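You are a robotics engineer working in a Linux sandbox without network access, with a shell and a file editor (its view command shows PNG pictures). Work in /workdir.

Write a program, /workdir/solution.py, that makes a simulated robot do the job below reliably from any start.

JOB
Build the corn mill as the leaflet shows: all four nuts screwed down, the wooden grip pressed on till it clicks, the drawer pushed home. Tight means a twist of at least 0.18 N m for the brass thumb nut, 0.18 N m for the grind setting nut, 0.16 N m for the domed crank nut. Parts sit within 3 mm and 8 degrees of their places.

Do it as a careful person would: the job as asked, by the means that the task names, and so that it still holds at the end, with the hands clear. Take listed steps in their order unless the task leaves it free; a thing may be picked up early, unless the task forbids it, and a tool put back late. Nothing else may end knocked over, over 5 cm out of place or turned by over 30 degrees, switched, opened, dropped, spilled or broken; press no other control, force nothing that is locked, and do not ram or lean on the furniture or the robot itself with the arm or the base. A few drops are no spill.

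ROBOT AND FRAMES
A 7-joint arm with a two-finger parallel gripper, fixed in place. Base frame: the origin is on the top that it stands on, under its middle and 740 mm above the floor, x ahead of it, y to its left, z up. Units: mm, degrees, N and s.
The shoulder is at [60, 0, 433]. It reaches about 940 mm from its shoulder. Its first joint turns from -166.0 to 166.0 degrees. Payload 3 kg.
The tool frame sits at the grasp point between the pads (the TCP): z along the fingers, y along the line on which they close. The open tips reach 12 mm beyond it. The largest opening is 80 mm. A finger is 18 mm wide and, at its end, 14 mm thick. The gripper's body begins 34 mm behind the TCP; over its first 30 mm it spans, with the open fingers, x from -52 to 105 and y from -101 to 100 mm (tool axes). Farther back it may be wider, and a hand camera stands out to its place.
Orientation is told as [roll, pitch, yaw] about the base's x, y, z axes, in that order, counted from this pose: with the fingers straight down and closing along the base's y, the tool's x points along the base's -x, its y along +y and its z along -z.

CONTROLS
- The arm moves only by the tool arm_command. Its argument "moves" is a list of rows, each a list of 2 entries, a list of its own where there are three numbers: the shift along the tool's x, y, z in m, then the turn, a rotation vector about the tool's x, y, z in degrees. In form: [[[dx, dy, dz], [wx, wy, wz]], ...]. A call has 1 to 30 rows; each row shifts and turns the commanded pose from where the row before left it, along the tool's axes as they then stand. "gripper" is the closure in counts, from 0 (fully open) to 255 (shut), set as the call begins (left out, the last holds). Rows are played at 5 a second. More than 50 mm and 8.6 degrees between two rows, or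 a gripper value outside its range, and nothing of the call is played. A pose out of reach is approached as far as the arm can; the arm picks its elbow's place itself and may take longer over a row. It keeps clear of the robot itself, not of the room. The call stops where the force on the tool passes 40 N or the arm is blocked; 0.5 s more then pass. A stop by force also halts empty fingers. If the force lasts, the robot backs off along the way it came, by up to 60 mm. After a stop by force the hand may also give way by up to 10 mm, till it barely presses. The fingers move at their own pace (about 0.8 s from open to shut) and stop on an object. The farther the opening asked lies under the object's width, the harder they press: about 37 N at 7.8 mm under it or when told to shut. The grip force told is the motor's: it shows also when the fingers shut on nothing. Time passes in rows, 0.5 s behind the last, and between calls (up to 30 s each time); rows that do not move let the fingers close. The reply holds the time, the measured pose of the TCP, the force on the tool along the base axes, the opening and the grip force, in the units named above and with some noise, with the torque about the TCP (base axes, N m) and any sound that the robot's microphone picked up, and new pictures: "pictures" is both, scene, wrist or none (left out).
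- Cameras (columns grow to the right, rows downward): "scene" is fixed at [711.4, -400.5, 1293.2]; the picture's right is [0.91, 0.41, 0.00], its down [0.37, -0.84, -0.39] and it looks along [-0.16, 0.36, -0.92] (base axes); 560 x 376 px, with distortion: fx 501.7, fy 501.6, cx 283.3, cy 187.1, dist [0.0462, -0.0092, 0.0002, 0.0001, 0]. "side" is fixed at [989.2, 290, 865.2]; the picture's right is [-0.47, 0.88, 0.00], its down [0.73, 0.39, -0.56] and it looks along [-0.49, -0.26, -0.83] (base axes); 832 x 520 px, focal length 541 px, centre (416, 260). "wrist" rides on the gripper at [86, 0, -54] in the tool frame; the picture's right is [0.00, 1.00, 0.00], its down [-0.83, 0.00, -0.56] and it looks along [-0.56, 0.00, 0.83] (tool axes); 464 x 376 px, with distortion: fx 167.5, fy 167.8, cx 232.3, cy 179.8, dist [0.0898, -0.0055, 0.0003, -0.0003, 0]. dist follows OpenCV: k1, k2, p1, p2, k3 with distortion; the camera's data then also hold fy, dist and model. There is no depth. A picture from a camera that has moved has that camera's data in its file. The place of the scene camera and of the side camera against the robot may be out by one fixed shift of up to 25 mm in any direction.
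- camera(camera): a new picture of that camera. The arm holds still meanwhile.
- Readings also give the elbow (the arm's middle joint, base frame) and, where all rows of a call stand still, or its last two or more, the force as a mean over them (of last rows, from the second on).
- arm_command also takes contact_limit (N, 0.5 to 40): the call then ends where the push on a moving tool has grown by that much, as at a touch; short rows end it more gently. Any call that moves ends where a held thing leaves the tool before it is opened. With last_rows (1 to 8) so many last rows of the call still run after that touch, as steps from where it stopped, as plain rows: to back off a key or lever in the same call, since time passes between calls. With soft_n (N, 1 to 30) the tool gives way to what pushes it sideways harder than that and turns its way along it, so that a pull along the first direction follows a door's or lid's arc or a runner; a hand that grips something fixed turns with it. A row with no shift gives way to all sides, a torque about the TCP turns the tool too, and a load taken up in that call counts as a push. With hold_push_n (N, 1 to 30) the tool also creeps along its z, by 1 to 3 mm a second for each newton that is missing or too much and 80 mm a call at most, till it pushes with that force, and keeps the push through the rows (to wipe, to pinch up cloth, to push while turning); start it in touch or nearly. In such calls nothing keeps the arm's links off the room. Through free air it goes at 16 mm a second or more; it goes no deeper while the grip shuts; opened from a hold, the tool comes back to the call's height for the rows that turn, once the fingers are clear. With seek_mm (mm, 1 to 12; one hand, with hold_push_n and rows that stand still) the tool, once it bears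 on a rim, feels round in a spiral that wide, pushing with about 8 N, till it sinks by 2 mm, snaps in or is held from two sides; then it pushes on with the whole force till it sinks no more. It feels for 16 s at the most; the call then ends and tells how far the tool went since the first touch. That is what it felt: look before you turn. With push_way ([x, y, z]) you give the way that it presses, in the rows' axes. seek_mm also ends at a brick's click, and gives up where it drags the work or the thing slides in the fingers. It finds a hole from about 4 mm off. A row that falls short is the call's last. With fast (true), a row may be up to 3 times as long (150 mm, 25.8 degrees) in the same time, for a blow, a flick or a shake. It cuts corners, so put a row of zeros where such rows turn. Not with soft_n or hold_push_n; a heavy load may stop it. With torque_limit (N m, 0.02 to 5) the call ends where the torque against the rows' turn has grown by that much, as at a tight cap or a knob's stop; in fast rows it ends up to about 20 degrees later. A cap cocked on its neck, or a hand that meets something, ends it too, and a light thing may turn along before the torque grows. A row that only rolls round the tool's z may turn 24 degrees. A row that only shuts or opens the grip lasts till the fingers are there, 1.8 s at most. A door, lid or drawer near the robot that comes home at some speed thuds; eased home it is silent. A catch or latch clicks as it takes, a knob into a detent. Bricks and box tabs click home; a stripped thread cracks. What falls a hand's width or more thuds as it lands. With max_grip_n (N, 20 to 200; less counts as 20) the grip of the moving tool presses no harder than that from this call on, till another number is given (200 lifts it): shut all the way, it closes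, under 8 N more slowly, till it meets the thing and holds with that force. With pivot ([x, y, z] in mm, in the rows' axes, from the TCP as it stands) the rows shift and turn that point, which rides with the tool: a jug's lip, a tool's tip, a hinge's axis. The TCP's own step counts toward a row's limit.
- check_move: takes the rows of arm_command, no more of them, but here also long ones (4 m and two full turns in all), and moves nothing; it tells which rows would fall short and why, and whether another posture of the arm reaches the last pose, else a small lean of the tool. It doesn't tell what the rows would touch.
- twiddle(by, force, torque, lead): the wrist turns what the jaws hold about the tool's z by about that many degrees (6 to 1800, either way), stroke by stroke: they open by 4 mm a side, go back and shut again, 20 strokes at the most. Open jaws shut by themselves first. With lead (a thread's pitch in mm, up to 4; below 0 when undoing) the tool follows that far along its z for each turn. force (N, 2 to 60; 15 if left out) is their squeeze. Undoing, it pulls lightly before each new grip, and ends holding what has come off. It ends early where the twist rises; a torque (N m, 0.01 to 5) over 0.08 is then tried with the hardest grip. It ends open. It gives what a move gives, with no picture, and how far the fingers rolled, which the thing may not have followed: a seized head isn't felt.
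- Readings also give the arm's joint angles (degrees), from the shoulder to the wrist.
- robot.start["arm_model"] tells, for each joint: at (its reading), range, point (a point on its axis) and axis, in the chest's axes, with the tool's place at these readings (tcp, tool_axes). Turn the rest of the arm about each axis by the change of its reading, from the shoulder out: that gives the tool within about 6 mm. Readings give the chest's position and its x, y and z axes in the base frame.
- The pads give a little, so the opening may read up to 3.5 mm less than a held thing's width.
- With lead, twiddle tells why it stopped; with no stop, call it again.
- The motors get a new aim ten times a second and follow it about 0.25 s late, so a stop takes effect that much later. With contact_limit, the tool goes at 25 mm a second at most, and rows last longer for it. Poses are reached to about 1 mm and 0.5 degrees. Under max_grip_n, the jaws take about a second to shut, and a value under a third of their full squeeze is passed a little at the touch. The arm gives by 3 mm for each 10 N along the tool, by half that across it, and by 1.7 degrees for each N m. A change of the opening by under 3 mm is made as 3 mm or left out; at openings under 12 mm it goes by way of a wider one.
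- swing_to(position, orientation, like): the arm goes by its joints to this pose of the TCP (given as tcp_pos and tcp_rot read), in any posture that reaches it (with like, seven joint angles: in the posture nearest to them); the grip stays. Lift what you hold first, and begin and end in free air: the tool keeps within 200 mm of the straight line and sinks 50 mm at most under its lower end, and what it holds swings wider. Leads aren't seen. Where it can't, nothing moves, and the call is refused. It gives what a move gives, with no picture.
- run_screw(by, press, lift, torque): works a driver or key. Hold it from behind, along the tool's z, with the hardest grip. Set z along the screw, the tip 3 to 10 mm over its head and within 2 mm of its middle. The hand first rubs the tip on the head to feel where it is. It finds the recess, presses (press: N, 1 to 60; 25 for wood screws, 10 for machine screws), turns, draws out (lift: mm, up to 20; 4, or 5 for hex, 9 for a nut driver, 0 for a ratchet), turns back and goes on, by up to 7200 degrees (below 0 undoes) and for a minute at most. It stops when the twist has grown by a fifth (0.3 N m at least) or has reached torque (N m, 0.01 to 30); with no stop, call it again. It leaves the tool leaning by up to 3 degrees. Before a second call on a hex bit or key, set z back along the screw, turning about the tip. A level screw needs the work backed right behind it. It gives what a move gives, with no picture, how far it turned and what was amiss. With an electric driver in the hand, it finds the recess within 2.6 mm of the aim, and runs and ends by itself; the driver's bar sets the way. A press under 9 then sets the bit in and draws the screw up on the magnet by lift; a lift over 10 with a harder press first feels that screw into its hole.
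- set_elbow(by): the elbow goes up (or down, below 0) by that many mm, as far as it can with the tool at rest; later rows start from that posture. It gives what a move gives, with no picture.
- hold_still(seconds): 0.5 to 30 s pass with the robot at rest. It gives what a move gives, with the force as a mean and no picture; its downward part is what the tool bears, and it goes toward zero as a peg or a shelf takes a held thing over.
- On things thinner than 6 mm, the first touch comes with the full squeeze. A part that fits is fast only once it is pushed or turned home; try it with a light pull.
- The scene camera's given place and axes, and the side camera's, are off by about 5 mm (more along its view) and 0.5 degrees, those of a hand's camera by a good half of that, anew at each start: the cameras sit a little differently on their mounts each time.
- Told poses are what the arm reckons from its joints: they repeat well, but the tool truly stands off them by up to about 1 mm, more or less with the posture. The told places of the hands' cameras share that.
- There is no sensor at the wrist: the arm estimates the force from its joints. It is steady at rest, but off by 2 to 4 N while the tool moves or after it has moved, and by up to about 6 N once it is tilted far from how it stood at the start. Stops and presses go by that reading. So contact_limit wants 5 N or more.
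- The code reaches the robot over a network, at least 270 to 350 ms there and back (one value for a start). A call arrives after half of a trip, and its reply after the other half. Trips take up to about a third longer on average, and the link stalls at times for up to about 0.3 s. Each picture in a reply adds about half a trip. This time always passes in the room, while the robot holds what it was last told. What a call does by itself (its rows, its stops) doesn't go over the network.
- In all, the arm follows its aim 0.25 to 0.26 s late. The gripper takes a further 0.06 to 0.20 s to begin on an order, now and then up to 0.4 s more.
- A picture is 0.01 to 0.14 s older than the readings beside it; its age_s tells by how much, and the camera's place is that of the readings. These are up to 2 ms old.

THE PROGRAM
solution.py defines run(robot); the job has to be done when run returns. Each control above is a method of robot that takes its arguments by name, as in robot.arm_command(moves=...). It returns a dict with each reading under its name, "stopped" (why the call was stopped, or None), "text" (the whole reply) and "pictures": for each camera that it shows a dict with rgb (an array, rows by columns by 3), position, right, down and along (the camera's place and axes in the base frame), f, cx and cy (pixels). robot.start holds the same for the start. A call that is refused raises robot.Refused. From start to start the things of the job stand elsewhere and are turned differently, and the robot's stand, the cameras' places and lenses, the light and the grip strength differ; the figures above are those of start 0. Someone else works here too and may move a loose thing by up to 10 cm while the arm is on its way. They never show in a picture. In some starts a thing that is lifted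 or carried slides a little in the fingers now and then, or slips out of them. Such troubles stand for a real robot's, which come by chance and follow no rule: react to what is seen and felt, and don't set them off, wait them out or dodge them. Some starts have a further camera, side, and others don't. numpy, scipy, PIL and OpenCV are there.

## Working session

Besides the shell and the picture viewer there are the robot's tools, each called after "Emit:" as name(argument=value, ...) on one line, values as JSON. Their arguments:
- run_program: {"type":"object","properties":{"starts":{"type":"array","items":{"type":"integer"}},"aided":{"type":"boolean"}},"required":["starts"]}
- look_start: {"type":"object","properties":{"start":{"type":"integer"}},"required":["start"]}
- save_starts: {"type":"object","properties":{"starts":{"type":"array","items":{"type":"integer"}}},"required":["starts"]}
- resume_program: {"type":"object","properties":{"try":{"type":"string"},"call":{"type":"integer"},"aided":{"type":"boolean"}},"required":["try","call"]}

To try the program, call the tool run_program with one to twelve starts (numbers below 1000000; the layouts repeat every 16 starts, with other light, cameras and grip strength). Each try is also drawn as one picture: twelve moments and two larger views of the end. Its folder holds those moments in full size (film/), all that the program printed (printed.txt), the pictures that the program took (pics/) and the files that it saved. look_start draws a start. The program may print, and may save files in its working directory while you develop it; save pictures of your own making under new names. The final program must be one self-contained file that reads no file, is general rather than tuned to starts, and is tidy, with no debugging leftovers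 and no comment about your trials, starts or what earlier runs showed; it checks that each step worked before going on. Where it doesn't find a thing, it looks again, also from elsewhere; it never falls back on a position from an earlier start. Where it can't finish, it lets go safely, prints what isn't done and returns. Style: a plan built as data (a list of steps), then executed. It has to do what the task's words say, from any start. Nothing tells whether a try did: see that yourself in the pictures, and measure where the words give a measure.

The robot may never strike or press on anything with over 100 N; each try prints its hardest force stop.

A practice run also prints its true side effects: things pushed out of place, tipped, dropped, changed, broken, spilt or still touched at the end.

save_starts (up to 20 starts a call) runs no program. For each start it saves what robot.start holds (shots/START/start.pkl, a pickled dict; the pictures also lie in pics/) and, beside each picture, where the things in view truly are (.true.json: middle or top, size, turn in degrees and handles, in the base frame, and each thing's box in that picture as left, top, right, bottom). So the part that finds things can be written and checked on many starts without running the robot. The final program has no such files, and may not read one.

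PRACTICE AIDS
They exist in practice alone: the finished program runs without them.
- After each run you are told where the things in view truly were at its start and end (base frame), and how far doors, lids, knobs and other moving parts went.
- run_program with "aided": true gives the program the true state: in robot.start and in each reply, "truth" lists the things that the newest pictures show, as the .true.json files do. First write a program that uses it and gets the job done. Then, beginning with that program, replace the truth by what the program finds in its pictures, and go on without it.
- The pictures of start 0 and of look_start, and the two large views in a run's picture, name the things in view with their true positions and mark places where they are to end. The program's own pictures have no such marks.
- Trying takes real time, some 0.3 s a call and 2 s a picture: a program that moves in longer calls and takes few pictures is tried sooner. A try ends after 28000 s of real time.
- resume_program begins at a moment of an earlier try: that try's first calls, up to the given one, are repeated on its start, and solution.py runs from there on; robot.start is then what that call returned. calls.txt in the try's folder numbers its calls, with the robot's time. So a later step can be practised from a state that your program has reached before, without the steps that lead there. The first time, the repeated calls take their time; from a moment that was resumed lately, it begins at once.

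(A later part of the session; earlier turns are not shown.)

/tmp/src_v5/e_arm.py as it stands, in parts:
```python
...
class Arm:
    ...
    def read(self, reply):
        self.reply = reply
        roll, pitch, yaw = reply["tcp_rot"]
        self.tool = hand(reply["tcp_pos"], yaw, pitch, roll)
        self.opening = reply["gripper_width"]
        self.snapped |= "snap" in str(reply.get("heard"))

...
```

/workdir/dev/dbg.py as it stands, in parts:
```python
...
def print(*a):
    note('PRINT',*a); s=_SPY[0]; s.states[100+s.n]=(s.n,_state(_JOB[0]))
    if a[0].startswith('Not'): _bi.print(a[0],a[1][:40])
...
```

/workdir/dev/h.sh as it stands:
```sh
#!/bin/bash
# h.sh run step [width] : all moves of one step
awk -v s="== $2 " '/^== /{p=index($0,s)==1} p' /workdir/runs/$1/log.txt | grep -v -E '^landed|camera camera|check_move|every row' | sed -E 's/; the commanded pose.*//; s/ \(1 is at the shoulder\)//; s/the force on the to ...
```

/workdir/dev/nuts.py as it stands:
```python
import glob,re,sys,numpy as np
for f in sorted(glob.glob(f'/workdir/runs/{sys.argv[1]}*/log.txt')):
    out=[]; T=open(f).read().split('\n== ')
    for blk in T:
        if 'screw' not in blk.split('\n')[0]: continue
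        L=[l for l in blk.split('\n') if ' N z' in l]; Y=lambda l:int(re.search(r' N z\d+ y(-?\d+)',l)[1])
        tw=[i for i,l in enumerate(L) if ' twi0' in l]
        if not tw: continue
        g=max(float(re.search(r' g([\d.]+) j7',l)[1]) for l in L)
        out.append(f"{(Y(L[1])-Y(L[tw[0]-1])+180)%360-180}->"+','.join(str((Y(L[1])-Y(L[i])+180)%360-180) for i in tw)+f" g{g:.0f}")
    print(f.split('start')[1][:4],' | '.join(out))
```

```bash
cd /workdir; grep -h '^swing' runs/020_*/log.txt | sort | uniq -c | sort -k4,4n | awk '{printf "%s:%s/%s ", $1,$3,$4} END{print ""}'; for s in 96 99 101; do awk '/^== 6 /{p=1} /^== 7 /{p=0} p' runs/020_start$s/log.txt | grep -E '^(hold|lower|in hand|seat)' | cut -c1-170; done; bash dev/h.sh 020_start99 8 150 | head -24
```

```text
1:348/40 1:354/45 1:356/50 1:358/50 1:359/50 1:2/55 1:4/60 1:5/60 1:11/65 1:234/105 3:233/105 2:234/110 4:235/110 2:279/180 2:283/180 2:288/180 2:293/180 2:296/180 2:305/180 3:297/180 4:290/180 
hold 48 0 7 [707.0,-5.0,57.0,38.0,0.0,0.0] 0.0 to [442.0,-8.0,161.0,52.0,0.0,0.0] [0.0,0.0,118.0] yaw 180.0 lean 0.0
in hand 0.75 [0.4,1.2,-0.6,0.8,0.5,1.1] TRUE[-0.0,1.4,-2.5] y1 tilt1 TRUE[-0.1,0.2,-1.9] y0 tilt1
lower [-0.2,-0.2,130.0] yaw 179.9 lean 0.1 TRUE[0.0,1.0,-1.0] y0
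in hand 0.75 [-0.1,0.4,0.5,0.1,0.0,0.1] TRUE[0.0,1.0,-1.0] y0 TRUE[0.3,0.7,-1.5] y0
lower [-0.6,0.0,117.3] yaw -180.0 lean 0.1 TRUE[0.4,0.2,-1.3] y0
seat hopper 0.68 [-0.2,0.2,1.0,0.1,-0.0,0.1] TRUE[0.4,0.5,0.0] y0
hold 48 0 7 [734.0,-60.0,57.0,29.0,0.0,0.0] 0.0 to [465.0,-70.0,161.0,52.0,0.0,0.0] [0.0,0.0,118.0] yaw 0.0 lean 0.0
in hand 0.78 [-0.6,-1.6,-0.1,-0.3,-0.2,1.7] TRUE[1.4,0.2,-0.0] y2 TRUE[-0.2,-0.4,0.1] y0
lower [0.1,-0.0,131.1] yaw -0.2 lean 0.1 TRUE[0.0,0.3,-0.1] y-0
in hand 0.76 [0.5,-0.2,0.1,-0.1,0.0,0.1] TRUE[0.0,0.3,-0.1] y-0 TRUE[0.2,-0.1,-0.2] y-0
lower [-0.2,0.5,118.4] yaw -0.1 lean 0.3 TRUE[0.4,-1.0,-0.4] y1
seat hopper 0.75 [0.7,-0.0,0.1,-0.1,0.2,0.3] TRUE[-0.1,0.1,0.0] y1
hold 48 0 16 [767.0,-8.0,57.0,71.0,0.0,0.0] 0.0 to [488.0,-13.0,161.0,76.0,0.0,0.0] [0.0,0.0,118.0] yaw 180.0 lean 0.0
in hand 0.79 [-0.1,0.7,-0.1,0.4,0.2,0.9] TRUE[-0.9,0.8,-1.4] y1 TRUE[-0.7,0.2,-1.2] y0
lower [-0.6,0.2,130.5] yaw -180.0 lean 0.1 TRUE[-0.3,1.4,-0.5] y0
in hand 0.75 [-0.6,0.3,0.4,0.1,0.1,0.1] TRUE[-0.3,1.4,-0.5] y0 TRUE[0.3,1.1,-0.9] y-0
lower [-0.5,0.3,118.5] yaw 179.9 lean 0.1 TRUE[-0.3,0.9,-1.5] y-1
seat hopper 0.69 [0.5,-0.1,0.7,0.3,0.1,-0.5] TRUE[0.4,0.7,0.0] y-1
== 8 screw the first thumb nut down cpu44
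#140 arm2  t312 p[85.8,-395.7,259.7] r[0.0,-0.1,-18.0] F[1.0,0.3,0.4] M-0.13 w79.9 g0.1 j7 -106 ez695 N z115 y146
#141 arm6  t314 p[95.3,-538.4,379.9] r[-0.1,0.2,-41.2] F[1.5,2.1,0.9] M0.05 w79.9 g0.0 j7 -76 ez676 N z115 y146
#142 set0 by=120 t316 p[95.1,-538.5,380.3] r[-0.2,0.2,-41.1] F[2.0,-0.2,0.7] M0.25 w79.9 g0.0 j7 -53 ez743 N z115 y146
     > out of reach,approached as far as the arm can: row 1
#143 swi0 position=[95.1,-538.5,380.3] orientation=[-0.2,0.2,-41.1] like=[-86.26,0.0,0.0,125.0,0.0,35.0,-45.0] t319 p[94.8,-538.0,380.1] r[0.0,0.3,-41
swing 235 110
#144 arm13 gripper=147 t323 p[151.4,-418.1,164.5] r[-0.1,0.0,7.5] F[0.3,0.8,-0.6] M0.14 w34.1 g0.0 j7 -84 ez719 N z115 y146
sight mill 0.58 [1.1,-0.0,0.0,0.0,0.0,-0.0] TRUE[0.4,-0.6,0.0] y-0
#146 arm2  t325 p[151.8,-415.9,154.6] r[-0.1,0.0,7.5] F[-0.2,0.6,1.2] M0.1 w34.1 g0.0 j7 -84 ez714 N z115 y146
#147 arm8 contact_limit=8 t327 p[151.2,-416.3,124.0] r[-0.1,0.0,7.5] F[1.1,0.6,1.1] M0.04 w34.1 g0.1 j7 -84 ez696 N z115 y146
#148 arm6 gripper=255 torque_limit=0.25 max_grip_n=200.0 t330 p[151.7,-416.1,123.9] r[-0.1,0.0,-103.1] F[5.1,0.7,0.8] M0.18 w25.4 g43.3 j7 1 ez691 N z
#149 arm7 gripper=147 max_grip_n=200 t333 p[150.7,-416.8,124.2] r[-0.1,0.3,7.6] F[0.1,1.6,0.1] M-0.03 w34.3 g0.1 j7 -84 ez696 N z115 y34
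#150 arm6 gripper=255 torque_limit=0.25 max_grip_n=200.0 t336 p[151.7,-415.8,123.7] r[-0.1,0.2,-102.7] F[5.0,3.4,2.8] M0.14 w25.9 g42.7 j7 1 ez691 N z
#151 arm7 gripper=147 max_grip_n=200 t339 p[150.4,-416.6,124.1] r[0.1,-0.1,7.6] F[1.0,0.6,-0.3] M0.05 w33.8 g0.0 j7 -84 ez696 N z114 y-76
#152 arm6 gripper=255 torque_limit=0.25 max_grip_n=200.0 t341 p[151.9,-415.3,123.8] r[0.1,0.0,-103.0] F[3.0,3.6,0.2] M0.05 w25.9 g43.2 j7 0 ez691 N z1
#153 arm7 gripper=147 max_grip_n=200 t344 p[151.4,-415.9,123.9] r[0.1,0.3,7.7] F[0.2,-0.3,0.5] M0.06 w33.8 g0.0 j7 -84 ez696 N z114 y173
#154 arm6 gripper=255 torque_limit=0.25 max_grip_n=200.0 t345 p[151.5,-416.3,124.1] r[0.1,0.3,7.6] F[-0.1,-0.9,0.5] M0.05 w25.2 g42.9 j7 -84 ez696 N z
     > stopped in row 1: the force on the tool passed its limit at 40 N (the readings are from after the stop)
#155 arm3 gripper=147 max_grip_n=200 t347 p[151.5,-416.2,124.1] r[0.1,0.3,7.5] F[-0.3,-0.4,0.3] M0.05 w33.6 g0.1 j7 -84 ez696 N z114 y173
#156 arm6 gripper=255 torque_limit=0.25 max_grip_n=200.0 t349 p[152.2,-415.1,124.5] r[0.0,-0.1,-103.1] F[5.3,4.8,1.6] M0.09 w24.5 g42.7 j7 0 ez692 N z
#157 arm7 gripper=147 max_grip_n=200 t352 p[151.1,-416.1,125.0] r[0.0,0.1,7.4] F[0.9,1.7,0.1] M0.06 w34.6 g0.0 j7 -84 ez697 N z114 y62
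#158 arm6 gripper=255 torque_limit=0.25 max_grip_n=200.0 t354 p[152.0,-415.5,124.6] r[-0.1,0.2,-103.2] F[4.3,3.5,1.0] M0.02 w25.0 g43.5 j7 1 ez692 N z
#159 arm7 gripper=147 max_grip_n=200 t357 p[150.4,-416.1,124.6] r[-0.2,0.0,7.5] F[1.5,1.4,0.8] M0.07 w33.8 g0.0 j7 -85 ez697 N z114 y-49
```

```bash
cd /workdir; cat > dev/t30.py <<'E'
import glob,re,sys,numpy as np
for f in sorted(glob.glob(f'/workdir/runs/{sys.argv[1]}*/log.txt')):
    out=[]
    for blk in open(f).read().split('\n== '):
        if 'screw' not in blk.split('\n')[0]: continue
        L=blk.split('\n')
        sm=[l for l in L if l.startswith('sight mill')]
        S=[l for l in L if 'torque_limit' in l][:12]; O=[l for l in L if 'max_grip_n=200' in l and 'torque_limit' not in l][:12]
        if not S: continue
        g=lambda ls,k:np.array([eval(re.search(' '+k+r'(\[.*?\])',l)[1]) for l in ls])
        dF=np.median(g(S,'F'),0)-np.median(g(O,'F'),0); dp=np.median(g(S,'p'),0)-np.median(g(O,'p'),0)
        W=sorted(set(float(re.search(r' w([\d.]+) g',l)[1]) for l in S))
        d=eval(sm[0].split()[3])
        out.append(f"sm{np.hypot(*d[:2]):.1f} F{np.hypot(*dF[:2]):.0f},{dF[2]:.0f} dp{np.hypot(*dp[:2]):.1f} w{W[0]}-{W[-1]}")
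    print(f.split('start')[1][:4],' | '.join(out))
E
python3 dev/t30.py 020; python3 dev/nuts.py 020
```

```text
101/ sm2.3 F4,0 dp1.5 w24.8-25.7 | sm1.0 F5,1 dp2.1 w24.8-25.7 | sm0.1 F1,-0 dp0.4 w40.6-41.9 | sm0.6 F4,1 dp0.9 w22.8-23.8
103/ sm1.7 F3,0 dp1.0 w24.6-26.0 | sm0.6 F6,0 dp3.5 w24.4-25.8 | sm0.3 F1,0 dp0.3 w40.4-41.8 | sm1.7 F3,1 dp0.7 w22.8-23.8
105/ sm2.2 F3,2 dp1.5 w24.4-25.8 | sm0.9 F5,1 dp2.2 w24.4-26.0 | sm0.5 F4,0 dp1.4 w41.2-42.0 | sm0.8 F1,-1 dp0.5 w22.7-23.8
106/ 
107/ sm0.4 F1,1 dp0.6 w24.8-25.8 | sm1.3 F3,0 dp1.6 w24.8-26.0 | sm0.2 F1,-0 dp0.7 w41.2-42.0 | sm0.4 F3,-0 dp1.3 w23.0-24.0
108/ sm0.7 F3,1 dp1.0 w24.8-25.9 | sm0.3 F2,0 dp0.6 w24.8-25.9 | sm2.2 F1,-0 dp0.3 w41.0-42.1 | sm0.6 F3,1 dp0.5 w23.0-23.8
110/ sm2.3 F3,-0 dp0.9 w24.8-25.9
111/ sm0.8 F2,0 dp0.6 w24.5-26.0 | sm0.6 F3,0 dp0.7 w24.7-26.0 | sm0.4 F1,-0 dp0.3 w41.5-42.0 | sm0.3 F1,1 dp0.4 w22.8-23.6
96/l sm2.3 F1,-0 dp0.3 w24.8-25.9 | sm0.4 F3,1 dp1.1 w24.8-25.9 | sm0.6 F1,1 dp0.6 w40.7-41.4 | sm0.8 F1,0 dp0.2 w22.9-23.7
98/l sm2.4 F2,1 dp0.6 w24.6-25.8 | sm0.4 F2,0 dp0.8 w24.6-26.1 | sm0.9 F4,-0 dp1.1 w40.6-42.0 | sm0.9 F0,0 dp0.2 w22.9-23.8
99/l sm1.1 F3,0 dp0.7 w24.5-25.9 | sm0.6 F2,1 dp0.4 w24.7-25.9 | sm0.6 F1,1 dp0.4 w40.3-41.8 | sm0.4 F1,1 dp0.7 w22.8-23.5
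101/ 19->19 g28 | 16->16 g28 | 14->21 g22 | 39->39 g28
103/ 16->16 g40 | -42->-11,3 g40 | 20->23,12 g25 | 45->45 g40
105/ 13->15 g44 | 18->20 g44 | 14->21 g22 | 44->44 g45
106/ 
107/ 10->12 g29 | -22->-4,2,1 g29 | 6->19 g23 | 39->40 g28
108/ -3->8,16 g27 | 17->17 g27 | 4->9 g21 | 40->40 g26
110/ 13->15 g31
111/ 3->13 g42 | -26->-18 g42 | 3->9 g21 | 34->36 g42
96/l 14->15 g28 | -13->7,14 g28 | 26->26 g22 | 34->37 g28
98/l 19->20 g33 | 16->17 g33 | 12->21 g21 | 39->39 g32
99/l 24->24 g44 | 18->20 g44 | 16->15 g22 | 40->41 g44
```

```bash
cd /workdir; grep MEAS runs/021_start101/log.txt | awk '{printf "%s:%s/%s/%s/%s  ", $2,$3,$4,$5,$6} END{print ""}'; cat runs/021_start101/printed.txt | head; tail -5 runs/021_start101/calls.txt | cut -c1-200; cat dev/x4.py | head -60; for s in 4 7; do grep -E 'TW|twi0|MEAS' runs/018_start$s/log.txt | tail -22 | sed -E 's/ p\[[^]]*\]//; s/ F\[[^]]*\]//; s/j7.*ez[0-9]+//' | cut -c1-140; done
```

```text
open:27.6/165.0/0.16/39.9  shut:27.9/165.0/0.27/24.8  -3:30.8/165.0/0.02/24.8  -3:33.5/167.0/0.13/24.8  -3:36.7/171.0/0.12/24.8  -3:39.7/174.0/0.05/24.8  -3:42.7/177.0/0.07/24.8  -3:45.7/-180.0/0.11/24.8  -3:48.6/-177.0/0.06/24.8  -3:51.7/-174.0/0.21/24.8  -3:54.8/-171.0/0.02/24.8  -3:57.9/-167.0/0.12/24.8  -3:60.6/-165.0/0.2/24.8  -3:63.8/-161.0/0.19/24.8  3:61.0/-164.0/0.17/24.8  3:57.8/-167.0/0.1/24.8  3:54.8/-170.0/0.3/24.8  3:51.7/-173.0/0.04/24.8  3:49.0/-176.0/0.2/24.8  3:45.8/-179.0/0.1/24.8  3:43.0/178.0/0.17/24.8  3:39.9/176.0/0.18/24.8  3:36.9/173.0/0.37/24.8  3:34.0/170.0/0.27/24.8  3:31.1/168.0/0.33/24.8  3:28.1/166.0/0.4/24.8  3:24.9/166.0/0.31/25.1  3:22.2/166.0/0.26/25.1  3:18.9/165.0/0.35/25.4  3:16.0/165.0/0.27/25.4  3:12.9/165.0/0.02/25.4  3:9.8/166.0/0.15/25.1  3:6.6/167.0/0.02/25.1  3:3.6/167.0/0.15/24.8  3:0.8/167.0/0.3/24.8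  3:-2.0/166.0/0.3/24.8  3:-5.0/166.0/0.22/25.1  3:-8.2/165.0/0.36/25.1  open:-8.2/165.0/0.26/36.3  
!  IndexError('list index out of range')
646 1124.1 s hold_still
647 1125.5 s hold_still
648 1126.9 s hold_still
649 1128.3 s hold_still
650 1128.6 s camera

import random
def unwind(job):
    arm=job.arm; J=arm.reply['joint angles']
    if abs(J[2])<60: return
    p=to_polar(arm.aim); p[0]=np.clip(p[0],480,600); p[2]=380; p[3]=45; p[4:]=0
    arm.move(line_path(arm.aim,raised(arm.aim,380-arm.aim[2,3]))); arm.move(arc_path(arm.aim,from_polar(p)))
    r=arm.reply
    try: arm.call('swing_to',position=r['tcp_pos'],orientation=r['tcp_rot'],like=[p[1],0,0,125,0,35,-45])
    except arm.robot.Refused as e: note('refused',e)
    note('UNWOUND',J,arm.reply['joint angles'])
def take(job,step):
    arm, bench, part = job.arm, job.bench, job.bench.loose(step.kind)
    hold, views = job.choose_hold(part, step), []
    for go, way in ((arm.travel, STAND_OFF), (arm.go, 32)):
        go(backed(hold.grasp(part.place), way), gripper=0 if way == STAND_OFF else closure(hold.opening))
        views.append(bench.look()); bench.sight(part, views)
    if not arm.line(hold.grasp(part.place), 4, rest=1, contact_limit=8): raise Trouble('met')
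    arm.jaws(0); held=inverse(hold.tool)
    seat=job.placings(step,held,hold.opening,bench.cloud(job.on_mill(step.seat),part),{})[0][1]
    if step.kind is DRAWER: seat=pose(0,-100)@seat
    pts=np.vstack([apply(pl,sh.cloud) for sh,pl in bench.others(part)])
    t=_time.process_time(); path=carry_path(arm.aim,job.on_mill(seat)@hold.tool,hold.opening,part.kind.shape,held,pts)
    note('PATH',round(_time.process_time()-t,2),[tuple(int(x) for x in (P@held)[:3,3]) for P in path])
    return part,hold,path
def drops(job,step,numbers):
    arm,bench=job.arm,job.bench; rnd=random.Random(int(abs(_SPY[0].start['tcp_pos'][1])*10)); S=_SPY[0]
    for n in numbers:
        st=_FULL[n]; S.tag='drop '+st.kind.name
        try:
            unwind(job)
            part,hold,path=take(job,st)
        except Trouble as e:
            note('SKIP',e); arm.follow([arm.aim]*3,gripper=closure(45)); arm.line(backed(arm.aim,50)); arm.go(above(arm.aim)); continue
        k=rnd.randrange(0,len(path)-1)
        if k: arm.follow(path[:k])
        arm.follow(path[k:k+4],gripper=closure(hold.width+20))
        note('DROPPED',st.kind.name,k,len(path),(path[min(k+1,len(path)-1)]@inverse(hold.tool))[:3,3].round())
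        bench.parts.remove(part); near=arm.tool[:3,3]; arm.go(above(arm.aim)); S.states[100+S.n]=(S.n,_state(job))
        S.tag='round '+st.kind.name
        try:
            bench.views_round(near); arm.robot.camera(camera='scene')
            name=TRUE[st.kind.name][0]; T=[t for t in S.truth if t['name']==name and t['n']>=S.n-2]
            T=[t for t in T if not any(p.kind is st.kind and np.linalg.norm(p.place[:2,3]-t['centre'][:2])<5 for p in bench.parts)]
            note('LIES',[(t['centre'],t['tilt'],t['yaw'],t['foot_top_z']) for t in T])
            S.tag='close '+st.kind.name
            for t in T[:1]:
                c=t['centre']; inner=np.linalg.norm(np.subtract(c[:2],bench.mill.place[:2,3]))<170
                for spin in (0,90):
                    arm.travel(hand([c[0],c[1],200 if inner else 110],bearing(c)+spin)); bench.look()
        except Trouble as e: note('SKIP',e)
        arm.go(above(arm.aim))
def twist_test(job,step,start,opening):
    arm=job.arm; start=start@pose(yaw=20); arm.go(start); S=_SPY[0]
    def stroke(op,lim,rate):
        path=[start]*3+[start@pose(yaw=a) for a in np.arange(rate,61,rate)]
        ok=arm.follow(line_path(arm.aim,start)+path,gripper=closure(op),torque_limit=lim); a=change(start,arm.tool)[5]
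        arm.jaws(opening); arm.go(start); return round(a) if not ok else '-'
    note('FREE',[(l,stroke(opening,l,6)) for l in (.06,.09,.12,.15)])
    for rate in (6,3):
#114 twi0 by=40 torque=0.2 force=60 t320 r[0.0,0.1,155.8] M-0.16 w37.1 g0.1  N z178 y-128
#116 twi0 by=40 torque=0.3 force=60 t334 r[0.0,0.2,153.5] M-0.01 w37.1 g0.1  N z178 y-129
#165 twi0 by=40 torque=0.2 force=60 t414 r[0.0,0.1,21.6] M0.02 w39.8 g0.1  N z109 y159
#167 twi0 by=40 torque=0.3 force=60 t432 r[0.0,0.0,-15.5] M0.1 w40.2 g0.1  N z109 y158
```

```bash
cd /workdir; cat > dev/t31.py <<'E'
import glob,re,sys,numpy as np
for f in sorted(glob.glob(f'/workdir/runs/{sys.argv[1]}*/log.txt')):
    out=[]
    for blk in open(f).read().split('\n== '):
        if 'screw' not in blk.split('\n')[0]: continue
        L=blk.split('\n'); o=[]; prev=None
        for i,l in enumerate(L):
            if ' N z' not in l: continue
            h=eval(re.search(r' r(\[.*?\])',l)[1])[2]; n=int(re.search(r' N z\d+ y(-?\d+)',l)[1])
            if ' twi0' in l:
                ok='rose to the torque' in ' '.join(L[i+1:i+3])
                o.append(f"{(prev-h+180)%360-180:.0f}{'+' if ok else '-'}ph{(n-h)%30:.0f}")
            prev=h
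        out.append(','.join(o))
    print(f.split('start')[1][:4],' | '.join(out))
E
python3 dev/t31.py 020; grep -A2 twi0 runs/020_start107/log.txt | cut -c1-220 | head -12
```

```text
101/ 25-ph17 | 2-ph16 | -1-ph14 | 13-ph16
103/ 0-ph23 | 28-ph22,6-ph16 | 0-ph14,3-ph28 | 0-ph17
105/ 21-ph15 | 2-ph15 | 1-ph20 | 1-ph16
106/ 
107/ 14-ph14 | -0-ph17,28-ph9,2-ph14 | 6-ph17 | 27-ph17
108/ 28-ph14,5-ph15 | 2-ph16 | 8-ph7 | 16-ph16
110/ 15-ph15
111/ 22-ph15 | 8-ph15 | 9-ph12 | 9-ph15
96/l 15-ph15 | 28-ph5,14-ph14 | -0-ph24 | 4-ph15
98/l 23-ph15 | 10-ph17 | 0-ph15 | 15-ph16
99/l 16-ph15 | 15-ph15 | 0-ph14 | 12-ph15
#225 twi0 by=28 force=60 torque=0.25 t573 p[513.3,-126.4,124.9] r[0.0,0.0,31.0] F[0.8,0.0,-1.0] M0.1 w39.8 g0.1 j7 -64 ez681 N z109 y165
     > fingers rolled: 2.0
     > strokes: 2
--
#327 twi0 by=28 force=60 torque=0.25 t805 p[678.3,-135.7,124.7] r[0.2,-0.1,-177.0] F[0.4,-0.5,0.7] M0.05 w39.8 g0.0 j7 -181 ez607 N z109 y170
     > fingers rolled: 28.0
     > strokes: 1
--
#329 twi0 by=28 force=60 torque=0.21 t812 p[677.6,-135.9,124.6] r[0.0,-0.1,154.6] F[1.5,-1.1,0.0] M0.06 w39.0 g0.1 j7 -154 ez608 N z109 y164
     > fingers rolled: 28.0
     > strokes: 1
--
```

```bash
cd /workdir; for s in 96 98 101 105 110 108; do echo $s; awk '/^== 7 /{p=1} /^== 11 /{p=0} p' runs/020_start$s/log.txt | grep -E '^(sight mill)' | sed -E 's/sight mill //; s/,0.0,0.0,0.0,/ /; s/,0.0\]/]/' | tr '\n' '|' ; echo; done; bash dev/h.sh 020_start103 10 135 | sed -n 2,14p
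```

```text
96
0.51 [-0.9,1.3 0.2] TRUE[-1.5,0.7] y0|0.54 [-1.0,-1.1 -0.2] TRUE[-2.2,-0.7] y0|0.57 [2.3,0.4 0.1] TRUE[-0.1,0.3] y0|0.66 [-1.5,-0.3 -0.1] TRUE[-1.4,-0.5] y0|0.41 [-0.8,0.6 0.2] TRUE[-2.4,-0.1] y0|0.51 [2.1,-0.3 -0.3] TRUE[-0.3,0.2] y0|0.52 [0.3,-0.3 0.0] TRUE[0.1,-0.0] y0|0.64 [-1.4,1.1 -0.2] TRUE[-0.6,0.6] y-1|
98
0.44 [-0.9,-0.5 -0.1] TRUE[-0.1,0.5] y-0|0.61 [-0.6,-0.0 0.3] TRUE[-0.6,0.8] y-0|0.6 [2.4,0.4 -0.1] TRUE[1.5,-0.4] y-0|0.69 [-1.4,-0.0 -0.3] TRUE[0.4,0.5] y0|0.31 [0.4,-1.0 -0.7] TRUE[0.0,-0.5] y1|0.78 [0.4,0.6 1.0] TRUE[0.8,0.7] y-0|0.57 [0.4 0.0] TRUE[1.1,0.4,0.0] y-0|0.63 [-0.7,-0.6 0.5] TRUE[1.2,0.4] y0|
101
0.47 [-0.5,-0.4 -0.2] TRUE[-0.8,0.3] y0|0.66 [-0.5 0.0,-0.2] TRUE[-1.3,0.3] y0|0.5 [2.3,0.4 0.1] TRUE[1.0,0.8] y0|0.65 [-1.5,-0.5 -0.3] TRUE[-1.5,0.2] y0|0.56 [1.1,0.2 0.1] TRUE[-0.4,0.4] y0|0.8 [-0.3,-0.5 0.2] TRUE[-0.7,-0.1] y0|0.54 [0.4,0.9 -0.3] TRUE[-0.3,0.9] y0|0.53 [-1.2,-3.2 1.2] TRUE[-0.3,-0.4] y0|
105
0.37 [-0.0,0.4 0.4] TRUE[0.2,0.3] y0|0.57 [-0.2,0.2 -0.5] TRUE[-0.0,1.5] y1|0.47 [2.2,0.4 0.3] TRUE[2.1,2.2] y1|0.58 [-1.8,-0.1 -0.3] TRUE[0.2,0.9] y0|0.44 [0.9,1.0 0.2] TRUE[0.9,1.9] y-0|0.68 [-0.7,-1.5 0.0] TRUE[0.4,0.4] y-0|0.46 [0.9,0.1 -0.2] TRUE[1.3,0.5] y0|0.5 [-1.0,-3.2 1.2] TRUE[1.8,-0.7] y-0|
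110
0.58 [-0.4,-0.2 0.1] TRUE[-1.2,-0.5] y-0|0.71 [-0.3,-0.1 -0.2] TRUE[-1.5,-0.6] y0|0.63 [2.2,0.6 0.1] TRUE[0.7,0.1] y0|0.66 [-1.9,-0.4 0.1] TRUE[-1.2,-0.3] y0|
108
0.36 [-1.0,0.4 0.0] TRUE[-0.1,0.8] y-0|0.52 [0.3,-0.2 -0.1] TRUE[0.1,0.4] y0|0.49 [0.7,-0.1 0.0] TRUE[0.6,-0.0] y0|0.51 [-0.6,0.4 -0.1] TRUE[0.3,0.7] y0|0.57 [-0.3,0.2 0.5] TRUE[0.1,1.0] y-0|0.6 [0.8,-1.2 -0.6] TRUE[0.2,-0.4] y0|0.47 [0.2,-0.2 -0.1] TRUE[0.3,-0.7] y0|0.57 [-0.1,-0.1 0.1] TRUE[0.1,-0.7] y0|
#247 arm2  t590 p[611.2,-185.7,260.7] r[0.1,0.0,31.8] F[0.8,1.6,-1.0] M0.02 w79.6 g0.0 j7 -84 ez627 N z115 y-180
#248 arm5  t592 p[571.4,-172.7,379.9] r[-0.2,0.2,26.1] F[0.0,0.6,-1.5] M-0.01 w79.6 g0.0 j7 -76 ez674 N z109 y164
#249 set0 by=120 t594 p[571.2,-173.2,379.6] r[-0.2,0.2,26.1] F[-0.2,1.5,-0.1] M0.05 w79.6 g0.0 j7 -55 ez740 N z109 y164
     > out of reach,approached as far as the arm can: row 1
#250 swi0 position=[571.2,-173.2,379.6] orientation=[-0.2,0.2,26.1] like=[-18.68,0.0,0.0,125.0,0.0,35.0,-45.0] t597 p[570.6,-173.2,379.
swing 4 60
#251 arm28 gripper=147 t604 p[671.5,-149.5,164.4] r[0.2,0.1,-173.9] F[0.2,1.9,0.4] M0.18 w33.6 g0.2 j7 -195 ez638 N z115 y-180
sight mill 0.42 [-0.3,0.5,0.0,0.0,0.0,-0.2] TRUE[0.7,1.2,0.0] y0
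#253 arm2  t606 p[670.6,-149.4,154.5] r[-0.2,0.0,-173.6] F[-0.4,0.9,-0.6] M0.24 w33.6 g0.1 j7 -195 ez633 N z115 y-180
#254 arm8 contact_limit=8 t609 p[670.7,-150.0,125.2] r[-0.2,0.0,-173.6] F[-0.7,1.2,-0.5] M0.14 w33.6 g0.0 j7 -195 ez616 N z115 y-180
#255 arm4 gripper=255 torque_limit=0.25 max_grip_n=200.0 t611 p[670.7,-148.3,124.7] r[0.1,0.0,126.1] F[1.3,6.0,-0.4] M0.26 w25.8 g38.9 
#256 arm5 gripper=147 max_grip_n=200 t613 p[670.6,-150.5,124.9] r[0.1,-0.1,-173.8] F[0.4,1.0,0.0] M0.18 w33.8 g0.1 j7 -195 ez616 N z115
#257 arm4 gripper=255 torque_limit=0.25 max_grip_n=200.0 t615 p[670.8,-148.1,124.3] r[-0.1,-0.2,126.0] F[0.8,5.5,0.0] M0.0 w25.6 g39.5 
```

```bash
cd /workdir; bash dev/h.sh 020_start110 9 190 | sed -E 's/ F\[[^]]*\] M[-0-9.]+//' | head -42
```

```text
== 9 set the second thumb nut on its stud cpu47
     > would fall short: row 13,14 (row 13: the arm would meet the robot's body; short by 34.0 mm and 0.0 degrees; no clear posture reaches the last pose from here; it does with the tool tur
     > would fall short: row 13,14,15 (row 13: the arm would meet the robot's body; short by 30.0 mm and 0.0 degrees; no clear posture reaches the last pose from here; it does with the tool 
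     > would fall short: row 14,15,16,17 (row 14: the arm would meet the robot's body; short by 10.0 mm and 0.0 degrees; no clear posture reaches the last pose from here; it does with the to
     > would fall short: row 9,10,11 (row 9: the arm would meet the robot's body; short by 30.0 mm and 0.0 degrees; no clear posture reaches the last pose from here; it does with the tool tu
     > would fall short: row 10,11,12 (row 10: the arm would meet the robot's body; short by 37.0 mm and 0.0 degrees; no clear posture reaches the last pose from here; it does with the tool 
     > would fall short: row 12,13 (row 12: the arm would meet the robot's body; short by 48.0 mm and 0.0 degrees; no clear posture reaches the last pose from here; it does with the tool tur
     > would fall short: row 13,14 (row 13: the arm would meet the robot's body; short by 48.0 mm and 0.0 degrees; no clear posture reaches the last pose from here; it does with the tool tur
     > would fall short: row 12,13,14,15 (row 12: joint 4,7 at its end; short by 57.0 mm and 0.0 degrees; another posture of the arm reaches the last pose)
     > would fall short: row 14,15,16 (row 14: the arm would meet the robot's body; short by 33.0 mm and 0.0 degrees; no clear posture reaches the last pose from here; it does with the tool 
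hold 114 9 38 [180.0,-12.0,24.0,42.0,-10.0,11.0] 0.0 to [589.0,-11.0,131.0,41.0,-10.0,11.0] [-83.1,0.0,115.0] yaw 180.0 lean 0.0
#203 arm13 gripper=134 t477 p[251.6,-28.9,91.5] r[0.1,15.1,29.8] w37.7 g0.0 j7 21 ez700
sight thumb nut 0.67 [-1.0,0.5,0.0,0.0,0.0,0.0] TRUE[0.6,0.2,0.0]
#205 arm3 gripper=134 t480 p[241.7,-34.2,54.8] r[-0.2,14.9,30.1] w37.7 g0.0 j7 32 ez617
sight thumb nut 0.7 [-0.2,-0.1,0.0,0.0,0.0,0.0] TRUE[0.7,0.3,0.0]
#207 arm9 contact_limit=8 t483 p[234.5,-38.6,23.9] r[-0.2,14.9,30.1] w37.7 g0.1 j7 33 ez547
#208 arm1 gripper=255 t484 p[233.6,-38.1,23.8] r[0.3,15.1,30.2] w25.2 g30.4 j7 33 ez549
held 25.2 [0.4,0.2,0.2,-0.2,-0.2,-0.1]
#209 arm5  t486 p[234.4,-38.5,42.6] r[0.3,15.1,30.2] w25.2 g31.0 j7 36 ez569
#210 arm15  t488 p[234.1,-37.5,66.6] r[0.3,15.1,30.2] w25.2 g31.3 j7 43 ez591
     > out of reach,approached as far as the arm can: row 1 (row 1: the arm would meet the robot's body; short by 15.0 mm and 0.0 degrees)
PRINT set the second thumb nut on its stud: the thumb nut did not get there
#211 arm3  t489 p[234.1,-37.8,66.5] r[0.3,15.1,30.2] w25.2 g31.0 j7 43 ez591
#212 arm3  t490 p[234.1,-37.8,66.5] r[0.3,15.1,30.2] w25.2 g31.2 j7 43 ez591
     > out of reach,approached as far as the arm can: row 1 (row 1: the arm would meet the robot's body; short by 15.0 mm and 0.0 degrees)
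#213 arm2  t491 p[233.1,-38.9,43.9] r[0.3,15.1,30.2] w25.2 g31.4 j7 38 ez561
#214 arm11 contact_limit=6 t494 p[234.3,-38.0,23.6] r[0.3,15.1,30.2] w25.2 g31.0 j7 34 ez547
#215 arm1 gripper=134 t496 p[234.3,-38.1,23.4] r[0.3,15.1,29.7] w38.5 g0.1 j7 34 ez548
#216 arm4  t498 p[249.5,-28.9,91.3] r[0.0,15.1,30.0] w38.5 g0.1 j7 66 ez639
#217 arm29  t499 p[317.5,-39.7,175.3] r[0.1,14.8,29.9] w38.5 g0.1 j7 118 ez679
     > out of reach,approached as far as the arm can: row 5 (row 5: joint 6,7 at its end; short by 28.0 mm and 0.0 degrees)
#218 arm15 gripper=0 t502 p[328.2,-49.5,139.0] r[-5.5,5.6,-13.8] w79.9 g0.0 j7 119 ez650
     > out of reach,approached as far as the arm can: row 7 (row 7: joint 6,7 at its end; short by 6.0 mm and 7.0 degrees)
#220 arm8 gripper=0 t505 p[343.1,-61.1,92.7] r[-0.1,0.3,37.7] w79.9 g0.1 j7 47 ez678
#222 arm16 gripper=0 t509 p[343.1,-61.3,93.5] r[0.0,-0.1,147.7] w79.9 g0.1 j7 -25 ez668
make out thumb nut 0.35 [(0.76,2),(0.77,3),(0.76,3),(0.76,4),(0.76,3),(0.65,0)] col 0.8 [234.3,-38.0,6.3] yaw -0.0 lean 3.2 TRUE[0.7,0.0,1.7]
#224 arm7  t525 p[382.5,-70.1,260.5] r[-0.2,-0.1,148.0] w79.9 g0.0 j7 -183 ez744
     > would fall short: row 14 (row 14: the arm would meet the robot's body; short by 25.0 mm and 0.0 degrees; no clear posture reaches the last pose from here; it does with the tool turned
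     > would fall short: row 11,12,13 (row 11: the arm would meet the robot's body; short by 22.0 mm and 0.0 degrees; no clear posture reaches the last pose from here; it does with the tool 
     > would fall short: row 15,16,17 (row 15: the arm would meet the robot's body; short by 31.0 mm and 0.0 degrees; no clear posture reaches the last pose from here; it does with the tool 
     > would fall short: row 9,10,11 (row 9: the arm would meet the robot's body; short by 23.0 mm and 0.0 degrees; no clear posture reaches the last pose from here; it does with the tool tu
     > would fall short: row 11,12,13 (row 11: the arm would meet the robot's body; short by 29.0 mm and 0.0 degrees; no clear posture reaches the last pose from here; it does with the tool 
```

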